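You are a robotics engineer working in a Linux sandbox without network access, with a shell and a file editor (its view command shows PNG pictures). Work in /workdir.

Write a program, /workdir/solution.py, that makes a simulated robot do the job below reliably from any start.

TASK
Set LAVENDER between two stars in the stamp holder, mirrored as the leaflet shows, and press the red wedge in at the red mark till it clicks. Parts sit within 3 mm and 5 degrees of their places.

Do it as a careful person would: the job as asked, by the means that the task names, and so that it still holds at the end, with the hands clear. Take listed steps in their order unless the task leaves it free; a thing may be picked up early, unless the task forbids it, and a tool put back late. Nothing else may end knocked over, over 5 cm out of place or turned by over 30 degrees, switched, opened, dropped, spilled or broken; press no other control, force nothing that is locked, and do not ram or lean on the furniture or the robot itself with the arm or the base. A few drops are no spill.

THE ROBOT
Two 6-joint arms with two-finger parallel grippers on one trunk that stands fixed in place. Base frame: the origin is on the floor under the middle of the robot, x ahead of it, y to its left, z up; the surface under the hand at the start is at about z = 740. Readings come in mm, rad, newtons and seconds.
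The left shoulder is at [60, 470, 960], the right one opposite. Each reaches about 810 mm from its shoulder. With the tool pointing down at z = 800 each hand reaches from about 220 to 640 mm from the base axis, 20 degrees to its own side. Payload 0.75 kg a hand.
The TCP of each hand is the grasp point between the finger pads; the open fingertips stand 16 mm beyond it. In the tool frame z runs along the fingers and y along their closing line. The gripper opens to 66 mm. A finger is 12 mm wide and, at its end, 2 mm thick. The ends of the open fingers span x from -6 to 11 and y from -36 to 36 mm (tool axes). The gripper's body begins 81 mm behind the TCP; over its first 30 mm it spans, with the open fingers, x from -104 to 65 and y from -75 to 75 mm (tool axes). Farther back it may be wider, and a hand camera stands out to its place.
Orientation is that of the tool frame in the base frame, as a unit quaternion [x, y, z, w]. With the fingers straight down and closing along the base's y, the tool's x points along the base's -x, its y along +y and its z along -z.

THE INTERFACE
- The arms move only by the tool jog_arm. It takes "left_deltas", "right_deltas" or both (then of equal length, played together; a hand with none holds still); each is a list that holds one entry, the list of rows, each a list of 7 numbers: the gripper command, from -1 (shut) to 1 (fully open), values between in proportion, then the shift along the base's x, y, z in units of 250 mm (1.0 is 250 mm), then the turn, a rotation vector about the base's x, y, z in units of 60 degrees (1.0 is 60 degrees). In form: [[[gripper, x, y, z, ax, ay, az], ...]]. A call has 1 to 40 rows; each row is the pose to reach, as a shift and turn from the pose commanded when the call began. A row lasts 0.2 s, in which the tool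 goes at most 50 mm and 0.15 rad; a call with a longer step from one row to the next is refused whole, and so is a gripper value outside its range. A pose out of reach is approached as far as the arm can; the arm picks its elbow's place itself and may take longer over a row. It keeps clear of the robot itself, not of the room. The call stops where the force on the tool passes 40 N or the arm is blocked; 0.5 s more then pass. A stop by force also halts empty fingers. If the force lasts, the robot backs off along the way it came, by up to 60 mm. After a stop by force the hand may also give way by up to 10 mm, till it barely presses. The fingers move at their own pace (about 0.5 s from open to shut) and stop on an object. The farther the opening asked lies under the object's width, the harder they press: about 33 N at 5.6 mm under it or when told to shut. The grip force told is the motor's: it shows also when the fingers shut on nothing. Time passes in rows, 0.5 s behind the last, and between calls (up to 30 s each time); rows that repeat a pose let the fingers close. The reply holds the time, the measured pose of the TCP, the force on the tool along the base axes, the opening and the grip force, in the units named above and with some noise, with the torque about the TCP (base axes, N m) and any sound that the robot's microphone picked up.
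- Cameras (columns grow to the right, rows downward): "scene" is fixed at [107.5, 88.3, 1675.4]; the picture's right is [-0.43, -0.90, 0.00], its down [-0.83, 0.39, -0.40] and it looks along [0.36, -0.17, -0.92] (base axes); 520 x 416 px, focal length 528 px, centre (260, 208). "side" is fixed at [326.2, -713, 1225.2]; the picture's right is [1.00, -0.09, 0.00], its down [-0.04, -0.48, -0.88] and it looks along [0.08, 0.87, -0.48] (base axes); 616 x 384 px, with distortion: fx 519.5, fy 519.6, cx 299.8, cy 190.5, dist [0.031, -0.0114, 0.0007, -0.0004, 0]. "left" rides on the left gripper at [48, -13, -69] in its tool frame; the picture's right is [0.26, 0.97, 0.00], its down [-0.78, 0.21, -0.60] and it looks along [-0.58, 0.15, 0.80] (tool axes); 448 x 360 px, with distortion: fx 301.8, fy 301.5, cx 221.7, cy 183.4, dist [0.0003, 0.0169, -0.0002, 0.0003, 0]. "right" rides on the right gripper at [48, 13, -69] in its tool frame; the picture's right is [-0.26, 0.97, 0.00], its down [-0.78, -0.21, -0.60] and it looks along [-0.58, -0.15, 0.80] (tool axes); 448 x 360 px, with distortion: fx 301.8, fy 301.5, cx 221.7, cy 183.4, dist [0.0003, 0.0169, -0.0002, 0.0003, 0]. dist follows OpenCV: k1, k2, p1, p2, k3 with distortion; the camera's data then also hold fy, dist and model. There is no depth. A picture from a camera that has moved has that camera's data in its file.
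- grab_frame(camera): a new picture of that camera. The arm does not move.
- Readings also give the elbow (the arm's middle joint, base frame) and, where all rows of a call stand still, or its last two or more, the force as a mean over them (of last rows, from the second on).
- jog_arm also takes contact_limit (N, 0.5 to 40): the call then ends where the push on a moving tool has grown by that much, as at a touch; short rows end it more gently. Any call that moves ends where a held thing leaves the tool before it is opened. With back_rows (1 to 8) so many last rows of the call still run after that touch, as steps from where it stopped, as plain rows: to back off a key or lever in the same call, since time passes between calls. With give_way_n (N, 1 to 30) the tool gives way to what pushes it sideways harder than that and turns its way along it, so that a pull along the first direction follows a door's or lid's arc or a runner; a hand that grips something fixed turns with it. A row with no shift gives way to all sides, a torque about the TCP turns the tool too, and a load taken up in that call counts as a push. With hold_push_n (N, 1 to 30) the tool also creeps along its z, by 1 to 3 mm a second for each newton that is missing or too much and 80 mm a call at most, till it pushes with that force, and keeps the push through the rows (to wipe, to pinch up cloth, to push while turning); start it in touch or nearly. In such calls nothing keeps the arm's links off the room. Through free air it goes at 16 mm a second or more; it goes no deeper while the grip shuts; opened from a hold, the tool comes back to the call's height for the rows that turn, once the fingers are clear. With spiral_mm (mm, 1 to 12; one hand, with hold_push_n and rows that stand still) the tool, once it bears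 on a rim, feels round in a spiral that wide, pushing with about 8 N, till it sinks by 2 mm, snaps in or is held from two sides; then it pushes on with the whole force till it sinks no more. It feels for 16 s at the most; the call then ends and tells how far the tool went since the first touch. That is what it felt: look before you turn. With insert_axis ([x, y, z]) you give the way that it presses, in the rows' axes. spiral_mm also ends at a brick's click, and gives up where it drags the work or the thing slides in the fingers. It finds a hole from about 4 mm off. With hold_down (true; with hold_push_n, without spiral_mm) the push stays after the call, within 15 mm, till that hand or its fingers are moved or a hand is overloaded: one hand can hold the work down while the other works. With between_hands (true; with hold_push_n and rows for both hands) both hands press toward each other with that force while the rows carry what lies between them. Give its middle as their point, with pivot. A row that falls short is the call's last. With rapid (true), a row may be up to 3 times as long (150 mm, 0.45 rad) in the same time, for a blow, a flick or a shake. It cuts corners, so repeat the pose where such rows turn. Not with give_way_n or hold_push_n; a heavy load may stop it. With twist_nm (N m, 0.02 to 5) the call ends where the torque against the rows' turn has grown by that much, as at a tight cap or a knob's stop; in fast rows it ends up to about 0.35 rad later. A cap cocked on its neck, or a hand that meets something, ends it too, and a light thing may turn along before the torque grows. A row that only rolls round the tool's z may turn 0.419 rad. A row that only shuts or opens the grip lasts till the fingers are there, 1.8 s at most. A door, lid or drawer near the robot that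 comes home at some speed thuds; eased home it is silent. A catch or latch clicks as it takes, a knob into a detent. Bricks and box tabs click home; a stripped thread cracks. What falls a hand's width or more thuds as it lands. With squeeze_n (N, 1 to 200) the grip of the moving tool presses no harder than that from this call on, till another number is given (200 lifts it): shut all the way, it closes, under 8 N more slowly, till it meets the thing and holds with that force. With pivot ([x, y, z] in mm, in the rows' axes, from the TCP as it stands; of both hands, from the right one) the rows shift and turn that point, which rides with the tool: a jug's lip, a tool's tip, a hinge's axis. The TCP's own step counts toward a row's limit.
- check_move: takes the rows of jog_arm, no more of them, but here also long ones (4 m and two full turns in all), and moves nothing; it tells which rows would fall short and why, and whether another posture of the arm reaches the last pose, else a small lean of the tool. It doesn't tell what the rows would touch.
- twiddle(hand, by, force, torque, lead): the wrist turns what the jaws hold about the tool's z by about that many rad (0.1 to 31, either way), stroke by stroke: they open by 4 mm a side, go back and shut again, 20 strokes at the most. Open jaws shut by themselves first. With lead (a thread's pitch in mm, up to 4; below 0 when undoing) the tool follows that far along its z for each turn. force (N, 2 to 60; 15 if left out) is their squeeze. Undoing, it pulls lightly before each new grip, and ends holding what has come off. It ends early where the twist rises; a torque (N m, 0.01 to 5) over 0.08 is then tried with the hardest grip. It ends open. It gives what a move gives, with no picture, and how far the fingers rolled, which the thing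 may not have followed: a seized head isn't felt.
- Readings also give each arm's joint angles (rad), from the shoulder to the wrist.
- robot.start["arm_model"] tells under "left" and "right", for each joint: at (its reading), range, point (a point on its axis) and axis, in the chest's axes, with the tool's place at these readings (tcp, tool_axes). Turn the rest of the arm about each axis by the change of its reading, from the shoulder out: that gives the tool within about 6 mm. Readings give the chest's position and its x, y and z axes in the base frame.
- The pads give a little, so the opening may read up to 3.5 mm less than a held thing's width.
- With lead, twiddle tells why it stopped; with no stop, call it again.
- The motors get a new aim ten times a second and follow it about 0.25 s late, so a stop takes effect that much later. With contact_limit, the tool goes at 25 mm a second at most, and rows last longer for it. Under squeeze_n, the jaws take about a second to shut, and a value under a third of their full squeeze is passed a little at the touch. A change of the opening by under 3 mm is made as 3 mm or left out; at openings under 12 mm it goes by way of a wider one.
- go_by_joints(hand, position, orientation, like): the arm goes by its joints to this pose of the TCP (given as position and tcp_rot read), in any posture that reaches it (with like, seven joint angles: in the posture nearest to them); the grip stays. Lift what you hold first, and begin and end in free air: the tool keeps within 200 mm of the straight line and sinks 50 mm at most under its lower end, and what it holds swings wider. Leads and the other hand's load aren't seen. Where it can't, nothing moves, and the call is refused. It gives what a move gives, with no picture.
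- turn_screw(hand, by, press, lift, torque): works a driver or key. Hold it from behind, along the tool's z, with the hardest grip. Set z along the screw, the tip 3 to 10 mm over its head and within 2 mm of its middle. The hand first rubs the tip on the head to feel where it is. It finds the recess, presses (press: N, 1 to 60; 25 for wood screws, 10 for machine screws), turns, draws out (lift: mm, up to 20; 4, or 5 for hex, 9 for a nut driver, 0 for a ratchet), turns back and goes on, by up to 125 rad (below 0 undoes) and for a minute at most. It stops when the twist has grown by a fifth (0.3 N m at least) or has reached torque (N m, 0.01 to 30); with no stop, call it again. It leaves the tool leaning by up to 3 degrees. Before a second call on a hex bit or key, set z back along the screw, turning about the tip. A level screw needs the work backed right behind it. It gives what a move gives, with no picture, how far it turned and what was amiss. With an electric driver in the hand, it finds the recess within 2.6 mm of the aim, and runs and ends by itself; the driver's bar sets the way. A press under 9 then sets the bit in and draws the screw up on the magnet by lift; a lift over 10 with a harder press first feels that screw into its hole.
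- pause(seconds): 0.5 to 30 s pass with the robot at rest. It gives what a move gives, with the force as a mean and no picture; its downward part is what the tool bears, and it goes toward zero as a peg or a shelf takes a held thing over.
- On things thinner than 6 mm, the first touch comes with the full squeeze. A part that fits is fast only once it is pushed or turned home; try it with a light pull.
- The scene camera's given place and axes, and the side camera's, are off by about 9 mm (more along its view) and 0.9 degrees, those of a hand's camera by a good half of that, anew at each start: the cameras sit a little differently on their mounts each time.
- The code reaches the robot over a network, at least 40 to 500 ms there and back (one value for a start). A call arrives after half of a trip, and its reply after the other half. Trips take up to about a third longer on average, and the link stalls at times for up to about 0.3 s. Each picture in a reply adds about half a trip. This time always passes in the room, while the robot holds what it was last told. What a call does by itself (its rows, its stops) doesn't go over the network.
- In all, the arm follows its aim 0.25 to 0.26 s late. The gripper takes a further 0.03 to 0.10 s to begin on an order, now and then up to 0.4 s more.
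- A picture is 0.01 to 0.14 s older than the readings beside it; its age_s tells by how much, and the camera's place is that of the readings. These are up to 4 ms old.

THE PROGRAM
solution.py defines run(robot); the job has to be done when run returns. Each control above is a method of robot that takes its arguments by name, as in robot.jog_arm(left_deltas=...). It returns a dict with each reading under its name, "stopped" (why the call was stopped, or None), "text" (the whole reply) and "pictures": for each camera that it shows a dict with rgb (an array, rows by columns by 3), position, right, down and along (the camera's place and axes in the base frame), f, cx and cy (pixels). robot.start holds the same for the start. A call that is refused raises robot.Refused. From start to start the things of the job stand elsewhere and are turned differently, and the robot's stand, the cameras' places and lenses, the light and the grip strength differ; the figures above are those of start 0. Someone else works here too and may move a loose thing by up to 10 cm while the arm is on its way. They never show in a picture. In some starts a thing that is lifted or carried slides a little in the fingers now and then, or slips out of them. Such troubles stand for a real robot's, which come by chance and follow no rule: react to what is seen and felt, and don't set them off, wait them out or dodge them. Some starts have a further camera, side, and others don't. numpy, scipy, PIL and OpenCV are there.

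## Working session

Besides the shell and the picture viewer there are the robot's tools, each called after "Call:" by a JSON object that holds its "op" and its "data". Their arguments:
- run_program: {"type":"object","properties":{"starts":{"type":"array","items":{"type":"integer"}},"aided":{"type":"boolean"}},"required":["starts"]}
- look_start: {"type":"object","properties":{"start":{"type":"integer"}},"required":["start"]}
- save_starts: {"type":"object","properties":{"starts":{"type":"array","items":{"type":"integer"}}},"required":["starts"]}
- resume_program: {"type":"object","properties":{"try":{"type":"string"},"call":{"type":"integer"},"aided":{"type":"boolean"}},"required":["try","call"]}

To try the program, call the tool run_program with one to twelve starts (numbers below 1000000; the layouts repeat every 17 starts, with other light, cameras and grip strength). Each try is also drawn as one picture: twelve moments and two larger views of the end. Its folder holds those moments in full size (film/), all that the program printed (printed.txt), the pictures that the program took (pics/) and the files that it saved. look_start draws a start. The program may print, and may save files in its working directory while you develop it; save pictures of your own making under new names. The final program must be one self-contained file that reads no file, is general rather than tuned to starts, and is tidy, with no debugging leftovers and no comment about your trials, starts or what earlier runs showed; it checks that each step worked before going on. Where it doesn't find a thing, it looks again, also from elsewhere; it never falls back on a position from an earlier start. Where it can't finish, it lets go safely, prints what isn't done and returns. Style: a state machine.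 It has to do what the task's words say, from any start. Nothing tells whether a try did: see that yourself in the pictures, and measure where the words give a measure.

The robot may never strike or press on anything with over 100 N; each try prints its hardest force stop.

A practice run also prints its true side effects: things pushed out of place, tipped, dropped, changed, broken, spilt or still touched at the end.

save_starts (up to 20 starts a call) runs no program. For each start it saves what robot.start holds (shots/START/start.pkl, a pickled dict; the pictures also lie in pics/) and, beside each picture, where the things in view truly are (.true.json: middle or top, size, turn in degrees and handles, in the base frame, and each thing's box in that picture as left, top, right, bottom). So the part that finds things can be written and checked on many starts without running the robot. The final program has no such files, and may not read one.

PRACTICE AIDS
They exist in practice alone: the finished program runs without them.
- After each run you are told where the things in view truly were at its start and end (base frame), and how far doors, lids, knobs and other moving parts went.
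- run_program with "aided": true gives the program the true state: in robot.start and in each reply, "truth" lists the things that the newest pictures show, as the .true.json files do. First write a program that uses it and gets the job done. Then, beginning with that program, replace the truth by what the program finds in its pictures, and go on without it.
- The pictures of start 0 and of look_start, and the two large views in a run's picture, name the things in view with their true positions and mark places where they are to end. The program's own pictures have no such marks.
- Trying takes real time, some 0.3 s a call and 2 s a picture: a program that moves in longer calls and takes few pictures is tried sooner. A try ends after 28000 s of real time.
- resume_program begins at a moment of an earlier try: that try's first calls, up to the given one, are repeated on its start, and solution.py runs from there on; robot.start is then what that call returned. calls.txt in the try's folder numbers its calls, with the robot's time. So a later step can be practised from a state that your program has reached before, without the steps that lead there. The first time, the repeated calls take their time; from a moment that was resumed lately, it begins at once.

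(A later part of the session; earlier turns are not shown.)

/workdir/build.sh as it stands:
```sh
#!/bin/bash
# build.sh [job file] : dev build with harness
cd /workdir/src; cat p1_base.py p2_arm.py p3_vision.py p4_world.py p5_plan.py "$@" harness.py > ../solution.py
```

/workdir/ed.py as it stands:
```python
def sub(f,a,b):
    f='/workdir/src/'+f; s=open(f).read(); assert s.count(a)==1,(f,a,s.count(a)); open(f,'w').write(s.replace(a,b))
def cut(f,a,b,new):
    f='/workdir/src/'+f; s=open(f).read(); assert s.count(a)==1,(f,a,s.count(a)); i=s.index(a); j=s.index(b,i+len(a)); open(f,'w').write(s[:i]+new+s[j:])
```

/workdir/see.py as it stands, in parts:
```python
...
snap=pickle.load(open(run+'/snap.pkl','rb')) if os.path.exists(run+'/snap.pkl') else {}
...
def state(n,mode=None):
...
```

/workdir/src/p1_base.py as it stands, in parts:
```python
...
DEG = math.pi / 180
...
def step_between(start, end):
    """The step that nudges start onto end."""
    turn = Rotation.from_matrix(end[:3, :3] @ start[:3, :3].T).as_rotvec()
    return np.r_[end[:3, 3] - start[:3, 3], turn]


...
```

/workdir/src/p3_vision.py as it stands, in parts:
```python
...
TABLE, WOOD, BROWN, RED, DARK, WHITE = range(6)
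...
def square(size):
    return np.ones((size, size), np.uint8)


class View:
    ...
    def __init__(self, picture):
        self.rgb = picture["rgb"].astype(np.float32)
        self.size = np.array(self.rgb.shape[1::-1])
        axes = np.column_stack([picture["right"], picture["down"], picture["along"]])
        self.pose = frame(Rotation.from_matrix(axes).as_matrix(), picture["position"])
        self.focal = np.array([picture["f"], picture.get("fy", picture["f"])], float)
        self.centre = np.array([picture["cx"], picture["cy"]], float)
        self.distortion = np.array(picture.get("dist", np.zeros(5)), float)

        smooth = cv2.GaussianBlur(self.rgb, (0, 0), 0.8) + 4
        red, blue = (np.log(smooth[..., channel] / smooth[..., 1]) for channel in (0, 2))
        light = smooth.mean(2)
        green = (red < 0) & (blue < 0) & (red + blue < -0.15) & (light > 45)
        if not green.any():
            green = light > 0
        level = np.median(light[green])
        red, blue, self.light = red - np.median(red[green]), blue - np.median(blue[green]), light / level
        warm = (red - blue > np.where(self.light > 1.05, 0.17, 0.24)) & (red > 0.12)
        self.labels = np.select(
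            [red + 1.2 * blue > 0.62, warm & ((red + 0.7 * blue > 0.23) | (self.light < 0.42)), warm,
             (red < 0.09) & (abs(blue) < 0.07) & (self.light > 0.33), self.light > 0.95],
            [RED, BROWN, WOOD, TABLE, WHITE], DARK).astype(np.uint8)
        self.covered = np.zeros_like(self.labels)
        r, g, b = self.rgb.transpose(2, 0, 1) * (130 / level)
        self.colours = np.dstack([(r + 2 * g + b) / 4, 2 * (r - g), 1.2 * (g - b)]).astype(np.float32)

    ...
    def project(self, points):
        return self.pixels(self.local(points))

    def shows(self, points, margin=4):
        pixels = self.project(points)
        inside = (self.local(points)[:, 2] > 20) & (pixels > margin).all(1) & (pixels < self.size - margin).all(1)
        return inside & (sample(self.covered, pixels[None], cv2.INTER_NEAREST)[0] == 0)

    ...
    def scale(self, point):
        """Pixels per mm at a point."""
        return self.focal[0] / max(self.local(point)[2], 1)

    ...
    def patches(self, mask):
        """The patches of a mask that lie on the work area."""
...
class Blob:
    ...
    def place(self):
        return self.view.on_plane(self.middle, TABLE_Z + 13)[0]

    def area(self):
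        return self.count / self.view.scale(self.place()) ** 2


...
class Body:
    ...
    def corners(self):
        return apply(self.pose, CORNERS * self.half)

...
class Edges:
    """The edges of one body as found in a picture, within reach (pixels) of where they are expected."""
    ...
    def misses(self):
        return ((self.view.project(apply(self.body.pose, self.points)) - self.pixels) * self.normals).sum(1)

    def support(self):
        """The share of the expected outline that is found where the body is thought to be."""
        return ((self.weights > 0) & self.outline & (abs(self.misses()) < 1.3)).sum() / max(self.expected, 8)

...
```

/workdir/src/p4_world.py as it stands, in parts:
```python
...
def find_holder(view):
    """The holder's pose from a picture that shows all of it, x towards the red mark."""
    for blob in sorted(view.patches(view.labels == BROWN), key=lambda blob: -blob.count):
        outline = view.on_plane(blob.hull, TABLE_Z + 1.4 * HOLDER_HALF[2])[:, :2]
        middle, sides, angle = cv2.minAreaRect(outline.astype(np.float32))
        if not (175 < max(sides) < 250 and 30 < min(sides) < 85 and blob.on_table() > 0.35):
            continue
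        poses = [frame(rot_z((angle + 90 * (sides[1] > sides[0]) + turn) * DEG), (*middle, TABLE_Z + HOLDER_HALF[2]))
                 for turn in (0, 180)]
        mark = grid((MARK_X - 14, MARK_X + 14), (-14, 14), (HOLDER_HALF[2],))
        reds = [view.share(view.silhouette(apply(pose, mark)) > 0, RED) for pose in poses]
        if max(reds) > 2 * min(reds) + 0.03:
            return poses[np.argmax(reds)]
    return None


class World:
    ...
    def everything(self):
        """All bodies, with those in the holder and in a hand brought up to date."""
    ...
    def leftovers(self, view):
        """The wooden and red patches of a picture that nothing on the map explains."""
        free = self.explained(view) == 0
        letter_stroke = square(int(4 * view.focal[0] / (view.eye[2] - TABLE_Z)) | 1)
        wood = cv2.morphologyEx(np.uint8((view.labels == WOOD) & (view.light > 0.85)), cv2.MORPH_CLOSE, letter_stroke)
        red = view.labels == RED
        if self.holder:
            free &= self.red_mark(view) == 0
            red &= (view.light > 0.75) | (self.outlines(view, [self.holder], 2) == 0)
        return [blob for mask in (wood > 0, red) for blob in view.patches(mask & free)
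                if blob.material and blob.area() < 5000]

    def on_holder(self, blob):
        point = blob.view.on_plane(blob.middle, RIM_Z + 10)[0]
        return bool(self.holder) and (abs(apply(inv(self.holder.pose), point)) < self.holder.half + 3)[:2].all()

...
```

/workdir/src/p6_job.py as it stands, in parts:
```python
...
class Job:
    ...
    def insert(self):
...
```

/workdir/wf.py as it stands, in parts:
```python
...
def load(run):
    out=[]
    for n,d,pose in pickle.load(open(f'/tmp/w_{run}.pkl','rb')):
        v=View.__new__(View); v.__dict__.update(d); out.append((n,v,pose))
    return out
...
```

```bash
cd /workdir; sed -n 1,140p runs/021_start105/dev.txt | cut -c1-260; cat runs/021_start105/printed.txt; ls runs/021_start105
```

```text
STATE PREPARE 1
  scan 5 n 0 -> 14
STATE SURVEY 6
  look 11 left corr [ 7.5 17.5 -0.6] [0.3 0.4 1.8] sup P0.7 M0.6 n 14
  look 14 left corr [0.9 2.3 2.1] [-0.9  0.1  0.2] sup ?0.9 W1.0 D0.9 P0.8 M0.9 E0.9 n 14
  look 23 right corr [ 8.5 19.2 -1.9] [ 1.4 -0.3 -0.5] sup T0.9 *0.8 ?0.8 W1.0 D1.0 P0.8 M0.9 ?1.0 n 14
  look 27 right corr [-1.  -0.7  0.3] [-0.1 -0.3  0.1] sup T0.7 *0.7 n 14
STATE CHOOSE 28
STATE SEARCH 28
  scan 30 n 14 -> 14
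  look 33 left corr [-3.5  1.3 -1.3] [ 0.2 -0.6  0.2] sup V0.9 N0.8 W0.9 D0.7 P0.7 M0.7 E0.9 n 14
  look 36 left corr [-0.   0.5  0.9] [-0.1  0.1  0.2] sup V0.8 N0.8 W0.9 D0.7 P0.8 M0.7 E0.9 n 14
  look 39 left corr [0.1 0.6 0. ] [-0.  -0.3 -0. ] sup M1.0 *0.9 E0.9 n 14
  look 42 left corr [-0.  -0.1  0. ] [ 0.   0.1 -0. ] sup  n 14
  look 45 left corr [-0. -0.  0.] [ 0.  0. -0.] sup  n 14
  look 48 left corr [-0. -0.  0.] [ 0.  0. -0.] sup  n 14
  look 51 left corr [-0. -0.  0.] [ 0.  0. -0.] sup  n 14
  look 55 left corr [-1.7 -0.2 -1.2] [-0.2  0.2  0. ] sup E0.9 *0.9 n 14
  look 61 right corr [1.1 0.4 1.5] [-0.  -0.1  0. ] sup L1.0 n 14
  look 64 right corr [0.3 0.9 0.4] [ 0.2 -0.  -0. ] sup R0.8 n 14
STATE CHOOSE 65
STATE SEARCH 65
  scan 67 n 14 -> 14
  look 70 left corr [-0.3 -0.1  0.2] [ 0.1 -0.  -0.1] sup D1.0 M0.9 *0.9 E0.7 n 14
  look 73 left corr [-0.5 -0.1 -0.2] [-0.1  0.   0. ] sup N0.8 D1.0 P0.9 M0.8 E0.7 n 14
  look 76 left corr [-0.6 -1.   0.7] [ 0.1 -0.   0.2] sup E0.6 N0.6 W1.0 P1.0 E0.9 n 14
  look 79 left corr [ 0.3  0.5 -0.8] [-0.   0.1  0. ] sup R0.9 n 14
  look 82 left corr [0.  0.1 0. ] [-0. -0.  0.] sup R0.9 n 14
  look 85 left corr [0.  0.1 0. ] [0. 0. 0.] sup R0.9 n 14
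  look 88 left corr [ 0. -0. -0.] [-0.  0.  0.] sup R0.9 n 14
  look 94 right corr [0.7 1.2 0.4] [ 0.2 -0.1 -0.1] sup T0.9 *1.0 n 14
STATE CHOOSE 95
STATE SEARCH 95
  scan 97 n 14 -> 14
  look 100 right corr [-2.3  0.2 -2.5] [0.1 0.4 0.2] sup L1.0 n 14
  look 103 right corr [-0.1  0.7  0.3] [ 0.2  0.  -0.1] sup L1.0 n 14
  look 106 right corr [ 0.8 -0.3 -0.5] [-0.4 -0.1 -0. ] sup T0.7 *0.7 W1.0 n 14
  look 109 right corr [-0.3  0.4  0.6] [0.2 0.3 0. ] sup E0.9 *1.0 W1.0 L1.0 R0.9 n 14
  look 112 right corr [-0.3  0.2  0.3] [-0.2 -0.1  0.2] sup E0.6 T0.8 *0.8 N0.6 W0.7 D0.6 P0.8 M0.7 *0.9 E0.8 n 14
  look 115 right corr [ 0.2  0.  -0.1] [ 0.1 -0.1 -0.1] sup R0.9 n 14
  look 121 left corr [-0.6  0.7  1.2] [-0.1  0.   0. ] sup E0.8 V0.6 *1.0 N0.6 W1.0 D0.6 P0.5 M0.5 *0.6 H0.9 n 15
  look 124 left corr [ 0.3  0.  -0.8] [ 0.   0.  -0.1] sup E0.8 H1.0 n 15
  look 127 left corr [-0.  -0.1 -0.2] [0.  0.  0.1] sup D0.8 P1.0 M0.7 *0.6 E0.6 H1.0 n 15
  look 130 left corr [ 0.3 -0.1  0. ] [-0.  -0.  -0.1] sup M1.0 *1.0 n 15
  look 133 left corr [-0.1 -0.1 -0.2] [ 0.1 -0.   0. ] sup  n 15
  look 136 left corr [-0. -0. -0.] [ 0. -0.  0.] sup  n 15
  look 140 left corr [ 0.6 -0.1 -0.6] [ 0.1 -0.   0. ] sup V0.9 D0.7 P1.0 M0.8 n 15
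  look 144 left corr [-0.4 -0.1 -0.2] [-0.1  0.   0.1] sup V1.0 M0.9 n 15
  look 147 left corr [-0.4 -0.5  0.8] [ 0.3  0.1 -0.3] sup N0.6 W1.0 P0.9 E0.9 H0.8 n 15
  look 150 left corr [-1.  -0.1 -0.4] [-0.1 -0.2  0.2] sup E0.7 N0.8 W1.0 R0.9 H0.9 n 15
  look 153 left corr [ 0.8  0.8 -0.7] [-0.   0.1 -0.1] sup R0.9 H0.9 n 15
  look 156 left corr [ 0.9 -1.3 -0.9] [-0.  -0.1  0. ] sup R0.9 H1.0 n 15
  look 159 left corr [ 0.1 -0.1  0.1] [-0. -0.  0.] sup R0.9 H1.0 n 15
  look 162 left corr [-0.1 -0.  -0.2] [ 0.1 -0.  -0. ] sup R0.9 H1.0 n 15
STATE CHOOSE 163
STATE INSPECT 163
  look 165 left corr [-0.6  0.5  0.8] [-0.   0.2 -0. ] sup R1.0 H1.0 n 15
   inspected 0 views 1 strays [array([-72.,   9.,  27.]), array([-96.,  -5.,  27.])]
STATE FISH 166
  look 168 left corr [0.1 0.6 0.4] [ 0.  -0.1 -0.1] sup E0.2 ?0.9 R0.9 H1.0 n 15
   grab left [-77.91   6.9   20.5 ] [ 0.02 -0.21 -0.98] [-1.  -0.1  0. ]
  look 172 left corr [ 1.  -1.1 -0.6] [ 0.1  0.4 -0. ] sup P1.0 M0.8 *1.0 E0.9 H1.0 n 15
SETBACK the fingers didn't get hold of a stray part
STATE RECOVER 176
  scan 180 n 15 -> 15
STATE CHOOSE 181
STATE INSPECT 181
  look 184 left corr [-0.8  1.2  0.5] [-0.2 -0.2  0.2] sup ?0.8 R0.9 H1.0 n 15
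   inspected 0 views 1 strays [array([-72.,   9.,  27.]), array([-96.,  -5.,  27.])]
STATE FISH 185
  look 187 left corr [-0.3 -0.1  0.3] [-0.  -0.2 -0.1] sup E0.7 ?0.9 R0.8 H1.0 n 15
   grab left [-77.69   6.5   20.5 ] [ 0.02 -0.21 -0.98] [1.  0.1 0. ]
  look 190 left corr [ 0.8 -0.  -1.2] [-0.3  0.1  0. ] sup P0.6 L1.0 ?0.9 R1.0 H1.0 n 15
SETBACK the fingers didn't get hold of a stray part
STATE RECOVER 194
  scan 198 n 15 -> 15
STATE CHOOSE 199
STATE INSPECT 199
  look 202 left corr [-0.6  0.1  0.9] [0.4 0.  0. ] sup ?0.9 R0.9 H1.0 n 15
   inspected 0 views 1 strays [array([-70.,   9.,  27.]), array([-95.,  -7.,  27.])]
STATE FISH 203
  look 205 left corr [-0.1 -0.4 -0. ] [ 0.  -0.1 -0. ] sup E0.8 ?0.9 R0.8 H1.0 n 15
   grab left [-73.45   6.24  20.5 ] [ 0.04 -0.37 -0.93] [-1.  -0.1  0. ]
  look 209 left corr [ 0.5 -0.7 -0.7] [ 0.   0.3 -0.1] sup N1.0 P1.0 M0.8 *1.0 E0.9 H1.0 n 15
SETBACK the fingers didn't get hold of a stray part
STATE RECOVER 213
  scan 217 n 15 -> 15
STATE CHOOSE 218
STATE INSPECT 218
  look 221 left corr [-0.7  0.9  0.6] [-0.   0.   0.1] sup ?0.9 R1.0 H1.0 n 15
   inspected 0 views 1 strays [array([-70.,   9.,  27.]), array([-95.,  -9.,  27.])]
STATE FISH 222
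  look 224 left corr [ 0.1 -0.   0.3] [ 0.  -0.2 -0. ] sup E0.9 ?0.9 R0.9 H1.0 n 15
   grab left [-77.52   5.21  22.  ] [ 0.04 -0.5  -0.87] [-1.   -0.08  0.  ]
  look 228 left corr [ 0.6 -0.8 -0.9] [-0.1  0.3 -0.1] sup N1.0 P1.0 M1.0 *1.0 E0.9 H1.0 n 15
SETBACK the fingers didn't get hold of a stray part
STATE RECOVER 232
  scan 236 n 15 -> 15
STATE CHOOSE 237
STATE INSPECT 237
  look 240 left corr [-0.7  0.8  1.2] [ 0.  -0.1  0.2] sup ?0.8 R0.9 H1.0 n 15
   inspected 0 views 1 strays [array([-95., -11.,  27.])]
STATE FISH 241
  look 243 left corr [ 1.1  0.4 -0.5] [-0.2  0.  -0.1] sup E1.0 N0.8 W1.0 P1.0 M0.9 E1.0 H1.0 n 15
STATE CHOOSE 244
  look 246 left corr [-1.  -0.5 -0.1] [ 0.2 -0.3  0.2] sup E0.4 *0.9 N0.6 W1.0 L1.0 R0.9 H0.6 n 15
MAP E(365,-14,0.43) V(344,214,0.10) T(463,-176,0.27) *(452,-135,0.72) N(399,64,0.12) W(445,10,lying,0.30) D(419,171,0.46) P(453,121,0.22) M(456,216,0.16) L(618,-262,0.33) *(499,260,0.74) E(521,193,0.53) ?(611,-4,0.00) R(691,-152,0.15) H(545,46)
MOVE * [499. 260. 753.] left 12 cost 4.5 spare 5 to [541. 109. 775.]
STATE PICK 247
  look 249 left corr [-0.  -0.1  0.2] [-0.   0.2 -0.1] sup M1.0 *1.0 n 15
  look 252 left corr [ 0.1  0.  -0.2] [-0.  0.  0.] sup M1.0 *1.0 n 15
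   pick miss [0.06 0.81 0.72]
   held first [1.95 1.  ] best [1.95 1.   0.21]
  look 257 left corr [ 0.3  0.  -0. ] [ 0. -0.  0.] sup M1.0 E1.0 n 14
STATE CARRY 258
STATE INSERT 258
   held first [1.88 0.94] best [1.88 0.94 0.31]
  look 260 left corr [ 0.4 -0.5 -0.1] [ 0.1  0.  -0.1] sup P1.0 E0.7 H1.0 n 14
    bottom [-69.7   3.6  31.4] turn [12.6 -1.4 -0.6] F [1.4, -0.4, 2.2]
   held first [1.94 1.  ] best [1.94 1.   0.25]
  look 263 left corr [ 0.1 -0.3 -0.3] [0.  0.1 0. ] sup P1.0 E0.7 H1.0 n 14
    bottom [-70.7   2.9   6.5] turn [11.9  1.5  0. ] F [-5.4, 4.8, 0.5]
   wall bottom [-71.8  -0.7  -0.8] turn [12.4 -0.1  0.4] F [7.8, -4.8, -2.8]
   in 11.5 bottom [-70.9  -1.4 -12.5] turn [ 0.1  0.1 -0.2] F [-8.0, 4.9, 1.2]
   slid bottom [-79.   -1.5 -12.4] turn [ 0.2 -0.  -0.2] F [8.6, -6.7, -2.2]
   eased bottom [-78.9  -1.5 -11.9] turn [-0.3 -0.  -0.1] F [-6.6, 6.6, 1.3]
  look 272 left corr [-0.1  0.2  0.2] [-0.  -0.  -0.1] sup P1.0 M1.0 E0.8 H1.0 n 14
   holder moved [-1.26  0.16  0.    0.    0.    0.75]
   row * 0.98 at -78.2 0.25
STATE CHOOSE 273
MAP E(365,-14,0.43) V(344,214,0.10) T(463,-176,0.27) *(452,-135,0.72) N(399,64,0.12) W(445,10,lying,0.30) D(419,171,0.46) P(453,121,0.17) M(456,216,0.16) L(618,-262,0.33) E(521,193,0.47) ?(611,-4,0.00) R(691,-152,0.15) H(544,47)
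MOVE R [ 691. -152.  753.] right 30 cost 11.1 spare 5 to [330. 120. 753.]
STATE PICK 273
  look 278 right corr [ 1.6  0.7 -0.7] [-0.2  0.1  0.1] sup L0.9 R1.0 n 14
  look 281 right corr [0.1 0.2 0.2] [-0.1 -0.2  0. ] sup R1.0 n 14
   pick miss [-0.08 -1.78 -0.02]
   held first [1.87 1.  ] best [1.87 1.   0.17]
  look 286 right corr [-0.1 -0.1  0. ] [-0.  0.  0.] sup  n 13
STATE CARRY 287
STATE SET_DOWN 287
calls.txt
dev.txt
film
film.png
log.pkl
pics
printed.txt
snap.pkl
solution.py
```

```bash
cd /workdir; python see.py 021_start105 5 165; cp v/a.png v/b.png; python see.py 021_start105 5 165 labels; python - <<'EOF'
import cv2,numpy as np
cv2.imwrite('/workdir/v/a.png',np.vstack([cv2.imread('/workdir/v/b.png'),cv2.imread('/workdir/v/a.png')]))
EOF
```

```text
(no output)
```

View /workdir/v/a.png

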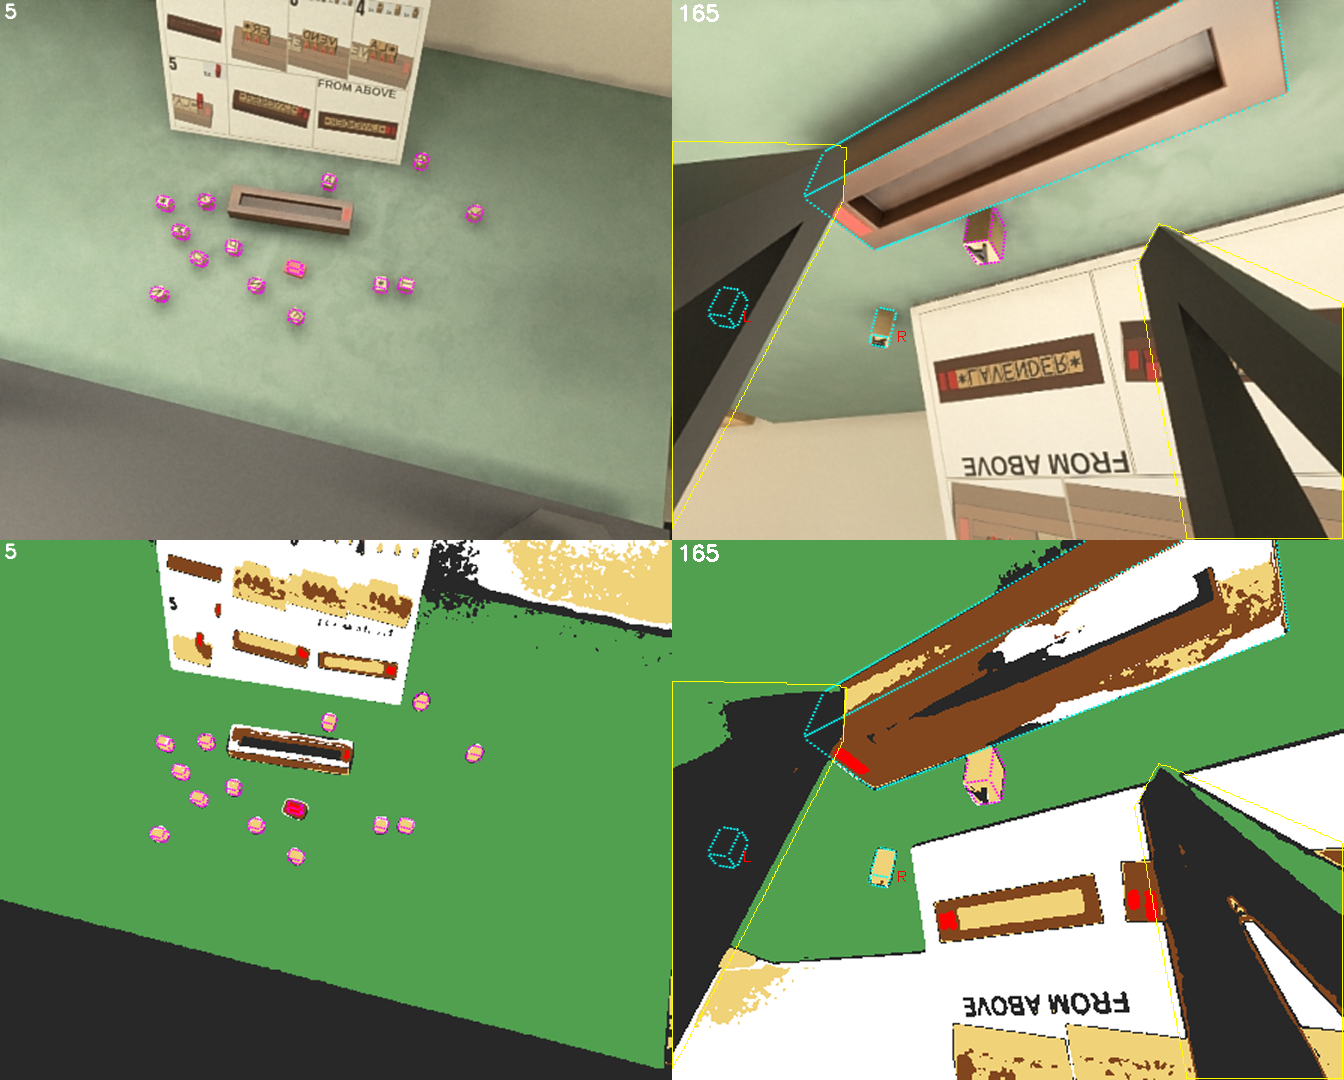

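```bash
cd /workdir; cat > gl.py <<'EOF'
"""gl.py RUNS: features of leftovers on the holder, false (row known) and true (last block hidden from the map)"""
import sys,re
runs=sys.argv[1:]
sys.argv=['x','017_start0']
exec(open('/workdir/see.py').read())
def dbg(*a): pass
def feats(v,b):
    sm=cv2.GaussianBlur(v.rgb,(0,0),0.8)+4
    red,blue=(np.log(sm[...,c]/sm[...,1]) for c in (0,2))
    t=v.labels==TABLE; red=red-np.median(red[t]); blue=blue-np.median(blue[t])
    m=(b.mask>0)&((v.labels==WOOD) if b.material==WOOD else v.labels==RED)
    g=cv2.morphologyEx(cv2.GaussianBlur(v.colours,(0,0),1.0),cv2.MORPH_GRADIENT,square(5)); g=norm(g,axis=2)
    ring=(b.mask>cv2.erode(b.mask,square(3)))
    return [np.median((red-blue)[m]),np.percentile((red-blue)[m],80),np.median(blue[m]),np.median(v.light[m]),np.percentile(g[ring],25),np.median(g[ring]),b.area(),b.fill,v.scale(b.place())]
import multiprocessing as mp
def one(r):
    global run,log,snap
    run=r; F=[];T=[]
    log=pickle.load(open(run+'/log.pkl','rb')); snap=pickle.load(open(run+'/snap.pkl','rb'))
    for n,(a,b,_) in sorted(snap.items()):
        if log[n][1]['camera']=='scene' or b['held']: continue
        w,v=state(n)
        if not w.holder or not v.shows(w.holder.corners()).any() or v.scale(w.holder.position)<1: continue
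        for bl in w.leftovers(v):
            if w.on_holder(bl): F.append((run.split('/')[-1],n,bl.material,*feats(v,bl)))
        if w.row and len(w.row)<11:
            last=w.row.pop()
            for bl in w.leftovers(v):
                if norm(v.project(last.position)-bl.middle)/v.scale(last.position)<14: T.append((run.split('/')[-1],n,bl.material,*feats(v,bl)))
    return F,T
with mp.Pool(6) as p: R=p.map(one,sorted(sum((glob.glob('/workdir/runs/'+a+'*') for a in runs),[])))
F=sum((r[0] for r in R),[]);T=sum((r[1] for r in R),[])
pickle.dump((F,T),open('/workdir/gl.pkl','wb'))
print(len(F),len(T))
for f in F: print(f[0],f[1],f[2],np.array(f[3:]))
print(np.percentile(np.array([t[3:] for t in T]),[0,1,5,25,50,95],axis=0))
EOF
nproc; time python gl.py 019 020 021 2>&1 | tail -90
```

```text
2
40 319
019_start6 237 1 [  0.41   0.48  -0.15   1.06  82.97 101.16 993.23   0.87   1.26]
019_start6 240 1 [   0.34    0.5    -0.1     1.36   44.65   60.95 1183.2     0.67    1.66]
019_start6 243 1 [   0.4     0.45   -0.14    1.2    85.97   96.62 1170.28    0.96    1.63]
019_start6 246 1 [   0.38    0.42   -0.13    1.25   58.21   79.17 1229.36    0.96    1.79]
021_start105 165 1 [  0.19   0.2    0.02   1.11   8.41  34.11 251.05   0.83   1.54]
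021_start105 165 1 [  0.2    0.21   0.01   1.1    3.17   4.61 391.47   0.83   1.77]
021_start105 168 1 [  0.19   0.2    0.02   1.16   4.25   8.98 705.55   0.63   1.66]
021_start105 184 1 [  0.19   0.2    0.02   1.1    7.12  32.32 223.39   0.82   1.54]
021_start105 184 1 [  0.2    0.22   0.02   1.09   3.32   4.8  389.01   0.9    1.77]
021_start105 187 1 [  0.19   0.2    0.02   1.16   3.85   5.2  676.9    0.6    1.66]
021_start105 202 1 [  0.19   0.2    0.02   1.11   8.32  38.15 195.62   0.81   1.52]
021_start105 202 1 [  0.19   0.21   0.02   1.09   3.55   4.73 348.32   0.73   1.77]
021_start105 205 1 [  0.19   0.2    0.02   1.16   4.34   9.09 816.48   0.56   1.67]
021_start105 221 1 [  0.2    0.21   0.01   1.11   7.98  34.74 186.15   0.84   1.51]
021_start105 221 1 [  0.19   0.21   0.02   1.09   3.44   4.36 276.07   0.86   1.77]
021_start105 224 1 [  0.19   0.2    0.02   1.16   4.35   6.94 770.92   0.59   1.68]
021_start105 240 1 [  0.19   0.2    0.02   1.09   3.72   4.15 150.04   0.81   1.79]
021_start106 550 3 [  1.28   1.3   -0.09   0.84  43.59 209.93 168.75   0.96   1.96]
021_start106 580 3 [  1.3    1.31  -0.09   0.85  46.98 204.69 168.32   0.96   1.95]
021_start106 603 3 [  1.28   1.3   -0.09   0.81  74.77 185.94 158.72   0.96   1.65]
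021_start106 606 3 [  1.29   1.31  -0.09   0.85  35.66 205.85 156.97   0.96   1.92]
021_start106 630 3 [  1.31   1.32  -0.09   0.8   78.87 183.51 160.41   0.97   1.68]
021_start106 660 3 [  1.28   1.29  -0.08   0.85  24.36 205.07 156.03   0.97   1.92]
021_start106 683 3 [  1.28   1.29  -0.08   0.81  77.57 192.04 158.79   0.96   1.66]
021_start106 686 3 [  1.28   1.3   -0.08   0.85  44.68 201.93 161.97   0.96   1.94]
021_start108 494 3 [  1.03   1.06  -0.02   0.98  11.37 216.18 280.09   0.96   1.22]
021_start108 503 3 [  1.05   1.08  -0.01   0.94   3.75 199.04 185.66   0.95   1.61]
021_start108 515 3 [  1.04   1.06  -0.02   0.98  11.44 213.02 280.6    0.95   1.22]
021_start108 525 3 [  1.05   1.08  -0.01   1.02   3.66 226.33 162.45   0.94   1.97]
021_start108 542 3 [  1.03   1.06  -0.02   0.98  11.78 189.48 279.9    0.95   1.22]
021_start108 553 3 [  1.06   1.09  -0.01   1.02   3.35 231.31 152.79   0.96   1.95]
021_start108 570 3 [  1.03   1.07  -0.02   0.98  11.54 217.89 287.83   0.97   1.22]
021_start108 577 3 [  1.05   1.09  -0.02   0.97   3.13 225.24 155.28   0.94   1.69]
021_start108 581 3 [  1.06   1.09  -0.01   1.02   3.62 224.3  168.     0.95   1.98]
021_start108 598 3 [  1.04   1.07  -0.02   0.97   9.18 197.64 302.06   0.97   1.22]
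021_start108 605 3 [  1.06   1.09  -0.02   0.97   3.27 221.21 151.5    0.92   1.68]
021_start108 608 3 [  1.07   1.09  -0.01   1.02   3.63 220.24 163.31   0.95   1.95]
021_start108 625 3 [  1.03   1.06  -0.02   0.97  10.9  211.41 321.21   0.96   1.2 ]
021_start108 632 3 [  1.07   1.1   -0.02   0.96   3.39 210.29 176.56   0.92   1.69]
021_start108 635 3 [  1.08   1.1   -0.01   1.01   3.18 220.13 193.     0.94   1.97]
[[  0.26   0.31  -0.22   0.91  13.09  24.83 150.63   0.32   1.11]
 [  0.27   0.33  -0.21   0.93  15.57  35.06 160.21   0.37   1.2 ]
 [  0.32   0.38  -0.2    0.95  21.95  45.63 197.07   0.46   1.26]
 [  0.4    0.45  -0.18   1.03  37.26  64.38 283.16   0.66   1.74]
 [  0.43   0.49  -0.17   1.14  53.64  78.84 362.15   0.74   1.88]
 [  0.49   0.56  -0.1    1.42  91.4  112.54 640.86   0.96   2.06]]
real	0m18.133s
user	0m33.418s
sys	0m1.288s
```

```bash
cd /workdir; cat > /tmp/e1.py <<'EOF'
import sys; sys.path.insert(0,'/workdir')
from ed import *
sub('p3_vision.py','''        self.covered = np.zeros_like(self.labels)
''','''        self.surely_wood = (self.labels == WOOD) & (red - blue > 0.27)
        self.covered = np.zeros_like(self.labels)
''')
sub('p4_world.py','''        return [blob for mask in (wood > 0, red) for blob in view.patches(mask & free)
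                if blob.material and blob.area() < 5000]
''','''        # Glare on the holder passes for pale wood.
        return [blob for mask in (wood > 0, red) for blob in view.patches(mask & free) if blob.area() < 5000
                and (blob.material == RED or blob.material and view.surely_wood[blob.mask > 0].mean() > 0.05)]
''')
sub('p4_world.py','''    for blob in sorted(view.patches(view.labels == BROWN), key=lambda blob: -blob.count):
''','''    for blob in [blob for mask in (view.labels == BROWN, view.labels != TABLE)
                 for blob in sorted(view.patches(mask), key=lambda blob: -blob.count)]:
''')
EOF
python /tmp/e1.py; ./build.sh p6_job.py; python gl.py 019 020 021 | awk '{print $1}' | uniq -c | head; ls shots | tr '\n' ' '; cat > fh.py <<'EOF'
"""fh.py RUNS: find_holder in every scene picture, against the map's holder"""
import sys,re
runs=sys.argv[1:]
sys.argv=['x','017_start0']
exec(open('/workdir/see.py').read())
def dbg(*a): pass
for run in sorted(sum((glob.glob('/workdir/runs/'+a+'*') for a in runs),[])):
    log=pickle.load(open(run+'/log.pkl','rb')); snap=pickle.load(open(run+'/snap.pkl','rb'))
    out=[]
    for n,(a,b,_) in sorted(snap.items()):
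        if log[n][1]['camera']=='scene':
            w,v=state(n); p=find_holder(v)
            later=[s for m,(_,s,_) in sorted(snap.items()) if m>=n+(20 if n<10 else 0) and any(x['material']==BROWN for x in s['bodies'])][0]
            H=[x for x in later['bodies'] if x['material']==BROWN][0]['pose']
            out.append('%d:'%n+('None' if p is None else '%.0f/%.0f'%(norm(step_between(H,p)[:3]),step_between(H,p)[5]/DEG)))
    print(run.split('/')[-1],' '.join(out[:12]),flush=True)
EOF
python fh.py 019 020 021
```

```text
      1 27
      4 019_start6
      8 021_start106
     15 021_start108
      1 [[
      5 [
0 1 10 11 12 13 14 15 16 2 3 4 5 6 7 8 9 019_start0 5:3/-1 492:3/-0
019_start2 5:1/-1 563:2/-0 584:1/-0
019_start26 5:2/0 342:1/-0 545:1/0
019_start3 5:2/-0 278:2/0 297:3/1 470:3/0
019_start4 5:0/-0 563:1/-0
019_start6 6:0/-1 93:0/0 111:0/0 207:0/-0 303:1/-0 324:0/-0 373:0/-0 445:0/0 494:0/0 566:0/0 615:0/0
020_start19 5:1/1 509:4/2
020_start22 5:1/-1 535:3/-2
020_start24 5:1/-0 519:0/0
020_start25 5:1/-1 427:2/-0
020_start27 6:2/1 310:3/0 549:3/0 577:3/0 601:3/0
020_start31 5:3/-0 456:3/-0 483:3/-0 507:3/-0
020_start33 5:4/-0 525:3/-0
020_start6 6:0/-1 97:0/-0 506:1/-0
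021_start102 5:2/-0 522:3/-1
021_start103 6:2/-1 237:1/-0 430:0/-1
021_start104 5:0/-1 336:1/-0 534:1/-1
021_start105 5:2/-0 30:2/0 67:2/0 97:2/0 180:2/0 198:2/-0 217:1/-2 236:1/-1 500:2/-0 678:2/-0
021_start106 5:4/0 561:0/0 591:8/-2 618:6/-0 645:8/-2 671:8/-2 697:3/2 708:2/2
021_start107 5:1/-1 385:0/-0 595:3/-1
021_start108 5:0/-1 96:1/-0 508:1/-0 535:1/-0 563:1/-0 591:1/-0 618:1/-0 645:1/-0 655:1/-0
021_start109 5:0/-0 516:1/0
021_start110 5:1/-1 417:2/0
021_start111 5:1/-1 335:1/-0 565:1/-1
021_start112 5:1/0 407:1/0 536:0/-0
021_start113 5:1/0 212:1/1 539:0/0 607:5/-3
```

```bash
cd /workdir; grep -n -B16 -A22 "SETBACK" runs/021_start111/dev.txt | cut -c1-200; echo ======; grep -n -B8 -A16 "SETBACK the holder" runs/021_start113/dev.txt | cut -c1-200
```

```text
227-   row E 0.97 at 0.2 0.0
228-   row V 0.98 at 16.2 0.5
229-STATE CHOOSE 319
230-MAP H(527,64) T(454,-186,0.51) L(534,-143,0.46) W(466,-90,lying,0.85) P(450,111,0.21) M(454,207,0.33) A(492,265,0.13) *(524,372,0.50)
231-MOVE A [492. 265. 753.] left 22 cost 8.9 spare 5 to [531.  27. 775.]
232-STATE PICK 319
233-  look 321 left corr [0.8 0.1 0.4] [0.  0.1 0.1] sup M0.8 A1.0 n 8
234-  look 324 left corr [-0.  -0.2  0.2] [ 0.1 -0.1 -0.1] sup M0.9 A0.9 n 8
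235-   pick miss [ 1.04 -0.85  1.47]
236-   held first [1.9 1. ] best [1.9  1.   0.78]
237-  look 329 left corr [-0.   0.3  0.1] [ 0.1  0.  -0. ] sup M0.8 n 7
238-STATE CARRY 330
239-STATE INSERT 330
240-   held first [1.76 0.97] best [1.76 0.97 0.24]
241-  look 332 left corr [-0.3 -0.4 -0.3] [-0.1 -0.1 -0.1] sup H1.0 n 7
242-    bottom [39.4 -1.8 24.9] turn [11.8 -0.2 -0.4] F [-5.7, 5.7, 0.8]
243:SETBACK the slot is out of reach
244-STATE RECOVER 333
245-  scan 335 n 7 -> 7
246-STATE CARRY 336
247-STATE SET_DOWN 336
248-   held first [1.95 1.  ] best [1.95 1.   0.09]
249-  look 338 left corr [-0.2 -0.   0.1] [0. 0. 0.] sup  n 7
250-   set down miss [ 0.3  -0.03 -0.91 -0.17 -0.21  0.07]
251-  look 344 left corr [-0.   0.1 -0.1] [ 0.1 -0.1 -0. ] sup A1.0 n 8
252-STATE CHOOSE 345
253-STATE INSPECT 345
254-  look 347 left corr [-0.1  0.2  0.4] [-0.   0.2 -0. ] sup H1.0 n 8
255-   row * 0.98 at -78.8 0.25
256-   row R 0.94 at -62.5 0.0
257-   row E 0.97 at -46.5 -0.25
258-   row D 0.96 at -30.5 -0.25
259-   row N 0.96 at -14.5 0.25
260-   row E 0.97 at 1.5 -0.25
261-   row V 0.97 at 17.8 0.25
262-   inspected 7 views 1 strays []
263-STATE CHOOSE 348
264-MAP H(527,65) T(454,-186,0.51) L(534,-143,0.46) W(466,-90,lying,0.85) P(450,111,0.21) M(454,207,0.29) *(524,372,0.50) A(351,-1,0.12)
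265-MOVE A [351.  -1. 753.] left 22 cost 4.2 spare 5 to [530.  28. 775.]
======
127-  look 200 left corr [ 0.1 -0.   0.1] [-0. -0.  0.] sup H1.0 P1.0 D0.8 A0.9 n 12
128-   pick miss [-0.41 -0.43 -0.87]
129-   held first [1.67 0.75] best [1.67 0.75 0.16]
130-  look 205 left corr [-0.3 -0.1  0.3] [-0.  0. -0.] sup H0.9 P0.8 A0.9 n 11
131-STATE CARRY 206
132-STATE INSERT 206
133-   held first [1.77 0.88] best [1.77 0.88 0.3 ]
134-  look 209 left corr [-0.4 -0.5  0.3] [0.4 0.  0.3] sup H0.4 V1.0 P1.0 A1.0 n 11
135:SETBACK the holder isn't seen clearly
136-STATE RECOVER 210
137-  scan 212 n 11 -> 11
138-STATE CARRY 213
139-STATE SET_DOWN 213
140-   held first [1.68 0.75] best [1.68 0.75 0.26]
141-  look 215 left corr [-0.6 -0.4 -0.1] [-0.3 -0.2 -0.2] sup H0.7 *1.0 n 11
142-   set down miss [-0.93  0.83  0.58 -0.06  0.18  0.18]
143-  look 221 left corr [ 0.2 -0.3  0. ] [ 0.1 -0.1  0. ] sup H0.5 *1.0 D1.0 n 12
144-STATE CHOOSE 222
145-STATE INSPECT 222
146-  look 224 left corr [0.5 1.3 0. ] [-0.3 -0.2  0.1] sup H1.0 E1.0 V1.0 P0.9 A1.0 M1.0 n 12
147-   row * 0.98 at -79.0 -0.25
148-   row R 0.94 at -62.5 0.75
149-   row E 0.97 at -47.0 0.5
150-   inspected 3 views 1 strays []
151-STATE CHOOSE 225
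```

```bash
cd /workdir; python see.py 021_start113 209 221; cp v/a.png v/b.png; python see.py 021_start113 209 221 labels; python - <<'EOF'
import cv2,numpy as np
cv2.imwrite('/workdir/v/a.png',np.vstack([cv2.imread('/workdir/v/b.png'),cv2.imread('/workdir/v/a.png')]))
EOF
```

```text
(no output)
```

View /workdir/v/a.png

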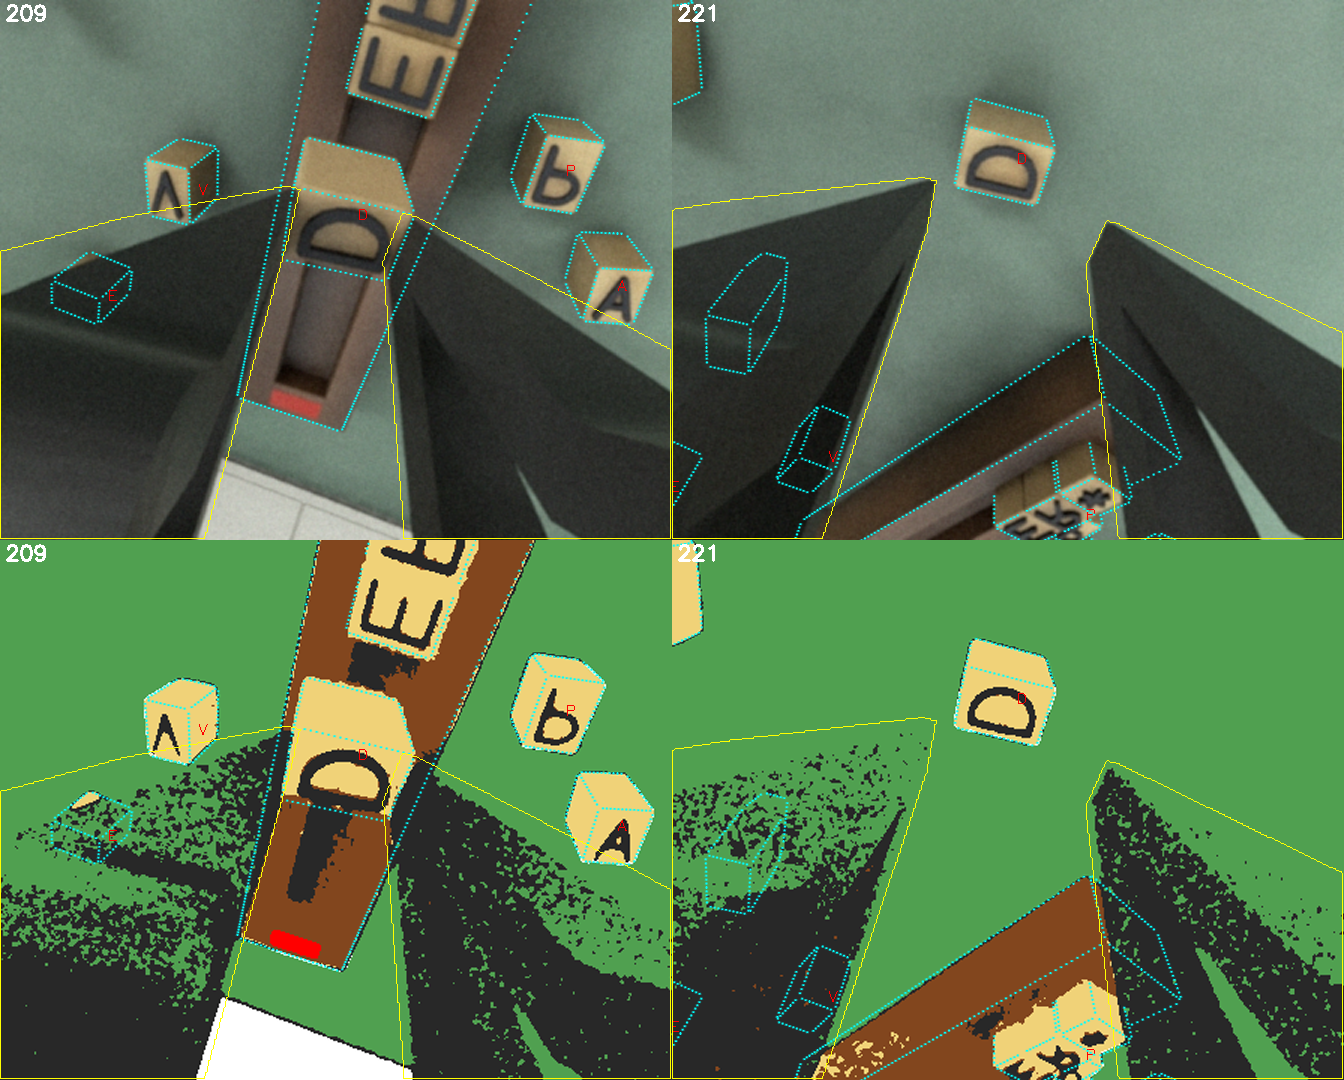

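```bash
cd /workdir; cat > /tmp/x.py <<'EOF'
import sys
sys.argv=['x','021_start113']
exec(open('/workdir/see.py').read())
for n in (209,221):
    w,v=state(n); e=Edges(v,w.holder,w.everything(),2)
    o=e.outline
    print(n,e.expected,o.sum(),(e.weights[o]>0).sum(),e.support())
    print((e.weights[o]*20).round()); print(e.misses()[o].round(1))
    e=Edges(v,w.holder,w.everything(),4); print(e.support()); print((e.weights[o]*20).round()); print(e.misses()[o].round(1))
EOF
python /tmp/x.py; for d in runs/02[01]_*; do echo -n "$(basename $d) "; grep -A2 "STATE INSERT" $d/dev.txt | grep -o " H[01]\.[0-9]" | tr -d '\nH'; echo; done
```

```text
209 103 121 82 0.42718446601941745
[20. 20. 20. 20. 20. 20.  0.  0.  0.  0.  0.  0.  0.  0. 20.  0.  0.  0. 20. 20. 20. 20. 20. 20. 18. 19. 18. 20. 20. 18. 20. 20. 20. 20. 20. 20. 20. 20. 20. 20. 20. 19. 20. 20. 20. 20. 20. 20. 20.
 20. 20. 20.  0.  0.  0.  0.  0.  0.  0. 20. 20.  0.  0. 20. 18. 18. 17. 20.  0.  0.  0. 16. 19. 18. 20. 20. 18. 18.  0.  0.  0. 17.  0.  0.  0.  0.  0.  0.  0. 14.  0. 13. 17.  0. 17. 19. 17. 19.
  0. 17. 16. 17. 17.  0. 15.  0. 18. 17. 17. 16. 16. 16.  0. 16. 18. 18. 18. 19. 19. 17. 18.]
[-0.4 -0.4 -0.3 -0.1 -0.1 -0.1  1.8  1.6  1.6  1.6  1.7  1.8  1.8  1.8  1.3  1.8  1.8  1.8  0.7 -0.1 -0.2 -0.5  0.2  0.2  0.4  0.5  0.8  0.7  0.3  0.4  0.2  0.3  0.4  0.8  0.2 -0.   0.1  0.4  0.1
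 -0.   0.3  0.2  0.3  0.   0.2  0.   0.5  0.2  0.6 -0.1 -0.4  0.2  0.8  0.8  0.8  0.8  0.8  1.5  1.8 -1.9 -1.8  0.8  0.8 -1.9 -1.9 -1.8 -1.6 -1.9  0.8  1.5  0.9 -1.8 -1.8 -1.5 -1.9 -1.5 -1.5 -1.8
  1.4  1.5  0.8 -1.9  0.8  0.8  0.8  0.8  0.8  0.8  1.8 -1.3  0.8 -1.7 -1.7  0.8 -1.8 -1.4 -1.7 -1.8  0.8 -1.6 -0.8 -1.8 -1.7  0.8 -1.5  0.8 -1.5 -0.8 -1.1 -1.8 -1.4 -1.9  0.8 -1.7 -1.2 -1.4 -1.6
 -1.4 -1.4 -1.8 -1.5]
0.42718446601941745
[20. 20. 20. 20. 20. 20.  0.  0.  0.  0.  0.  0.  0.  0. 20.  0.  0.  0. 20. 20. 20. 20. 20. 20. 18. 19. 18. 20. 20. 18. 20. 20. 20. 20. 20. 20. 20. 20. 20. 20. 20. 19. 20. 20. 20. 20. 20. 20. 20.
 20. 20. 20. 20. 20. 20. 20. 20. 20. 20. 20. 20. 20. 20. 20. 18. 18. 17. 20. 20. 20. 15. 16. 19. 18. 20. 20. 18. 18. 20. 17. 17. 17. 20. 16. 19. 16.  0.  0. 10. 14. 14. 13. 17. 17. 17. 19. 17. 19.
 15. 17. 16. 17. 17. 18. 15.  0. 18. 17. 17. 16. 16. 16. 17. 16. 18. 18. 18. 19. 19. 17. 18.]
[-0.4 -0.4 -0.3 -0.1 -0.1 -0.1  2.8  2.8  2.8  2.8  2.8  2.8  2.8  2.8  1.3  2.8  2.8  2.8  0.7 -0.1 -0.2 -0.5  0.2  0.2  0.4  0.5  0.8  0.7  0.3  0.4  0.2  0.3  0.4  0.8  0.2 -0.   0.1  0.4  0.1
 -0.   0.3  0.2  0.3  0.   0.2  0.   0.5  0.2  0.6 -0.1 -0.4  0.2 -2.1 -2.3 -2.2 -2.1 -2.1 -2.3 -2.2 -1.9 -1.8 -2.1 -2.  -1.9 -1.9 -1.8 -1.6 -1.9 -2.2 -2.  -2.2 -1.8 -1.8 -1.5 -1.9 -1.5 -1.5 -1.8
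 -2.4 -2.4 -2.2 -1.9 -2.  -2.4 -2.5 -2.4  3.2  3.8 -2.2 -1.3 -2.4 -1.7 -1.7 -2.1 -1.8 -1.4 -1.7 -1.8 -2.1 -1.6 -0.8 -1.8 -1.7 -2.2 -1.5  3.8 -1.5 -0.8 -1.1 -1.8 -1.4 -1.9 -2.  -1.7 -1.2 -1.4 -1.6
 -1.4 -1.4 -1.8 -1.5]
221 65 65 35 0.49230769230769234
[ 0. 18. 16. 13. 13. 14. 13. 15. 14. 13. 15. 12. 14. 14. 13. 11. 10. 11.  9. 10.  9.  8. 10. 10. 10. 11.  0.  7. 10.  5. 10. 12. 11. 11. 10.  9.  0.  0.  8.  0.  0.  0.  0.  0.  0.  0.  0.  0.  0.
  0.  0.  0.  0.  0.  0.  0.  0.  0.  0.  0.  0.  0.  0.  0.  0.]
[ 1.8 -0.6 -0.6 -0.7 -0.2 -0.2 -0.6  0.1 -0.4 -0.  -0.  -0.3  0.   0.5  0.1  0.6  0.1  1.2  0.7  1.2 -0.1  1.5  1.1  1.1  0.5  1.4  1.6 -0.1  1.3 -1.3  1.1  1.5  1.2  1.1  0.6  1.   1.6  1.7 -0.2
  1.8  1.8  1.8  1.8  1.8  1.8  1.8  1.8  1.8  1.8  1.8  1.8  1.8  1.8  1.8  1.8  1.8  1.8  1.8  1.8  1.8  1.8  1.8  1.8  1.8  1.8]
0.46153846153846156
[14. 18. 16. 13. 13. 14. 13. 15. 14. 13. 15. 12. 14. 14. 13. 11. 10. 11.  9. 10.  9.  8. 10. 10. 10. 11.  9.  7. 10.  9. 10. 12. 11. 11. 10.  9. 10. 11. 12. 15. 12. 11. 13. 13. 14. 14. 17. 18. 16.
 16. 13. 15. 17. 17. 16. 16. 16. 17. 15. 15. 16. 15. 15. 13. 13.]
[ 2.5 -0.6 -0.6 -0.7 -0.2 -0.2 -0.6  0.1 -0.4 -0.  -0.  -0.3  0.   0.5  0.1  0.6  0.1  1.2  0.7  1.2 -0.1  1.5  1.1  1.1  0.5  1.4  1.6 -0.1  1.3  1.6  1.1  1.5  1.2  1.1  0.6  1.   1.6  1.7  2.3
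  1.8  1.8  1.8  2.3  1.8  1.8  2.4  2.4  2.4  2.6  2.5  2.   2.3  2.6  2.7  2.5  2.9  2.7  2.8  2.7  2.7  3.1  3.   3.3  3.3  2.8]
020_start19  1.0 1.0 1.0 1.0 1.0 1.0 1.0 1.0 1.0 1.0 1.0
020_start22  1.0 1.0 1.0 1.0 1.0 1.0 1.0 1.0 1.0 1.0 1.0
020_start24  0.9 1.0 1.0 1.0 1.0 1.0 1.0 1.0 1.0 1.0 1.0
020_start25  1.0 0.9 1.0 0.9 1.0 1.0 1.0 1.0 1.0 1.0 0.9
020_start27  0.9 0.9 0.9 0.9 0.9 1.0 1.0 1.0 1.0 1.0 1.0
020_start31  0.9 0.9 0.9 1.0 0.9 1.0 1.0 1.0 1.0 1.0 1.0
020_start33  0.9 1.0 0.7 0.9 1.0 1.0 1.0 1.0 1.0 1.0 1.0
020_start6  0.5 1.0 0.9 1.0 1.0 1.0 1.0 1.0 1.0 1.0 0.9
021_start102  1.0 1.0 1.0 1.0 1.0 1.0 1.0 1.0 1.0 1.0 1.0
021_start103  1.0 0.9 0.9 1.0 1.0 1.0 1.0 1.0 1.0 1.0 1.0
021_start104  0.9 1.0 1.0 1.0 1.0 1.0 1.0 1.0 1.0 1.0 1.0
021_start105  1.0 1.0 1.0 1.0 1.0 1.0 1.0 1.0 1.0 1.0 1.0
021_start106  1.0 1.0 1.0 1.0 1.0 1.0 1.0 1.0 1.0 1.0 1.0
021_start107  0.9 0.9 0.9 0.8 1.0 1.0 1.0 1.0 1.0 1.0 1.0
021_start108  0.9 0.9 0.9 0.9 1.0 1.0 1.0 1.0 1.0 1.0 1.0
021_start109  1.0 1.0 1.0 1.0 1.0 1.0 1.0 1.0 1.0 1.0 1.0
021_start110  1.0 1.0 1.0 1.0 1.0 1.0 1.0 1.0 1.0 1.0 1.0
021_start111  1.0 1.0 1.0 1.0 1.0 1.0 1.0 1.0 1.0 1.0 1.0 1.0
021_start112  1.0 1.0 0.9 0.9 0.9 0.9 1.0 1.0 1.0 1.0 1.0
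021_start113  0.9 0.9 0.9 0.4 0.9 0.8 0.6 1.0 0.9 0.9 1.0 1.0 1.0 1.0 1.0
```

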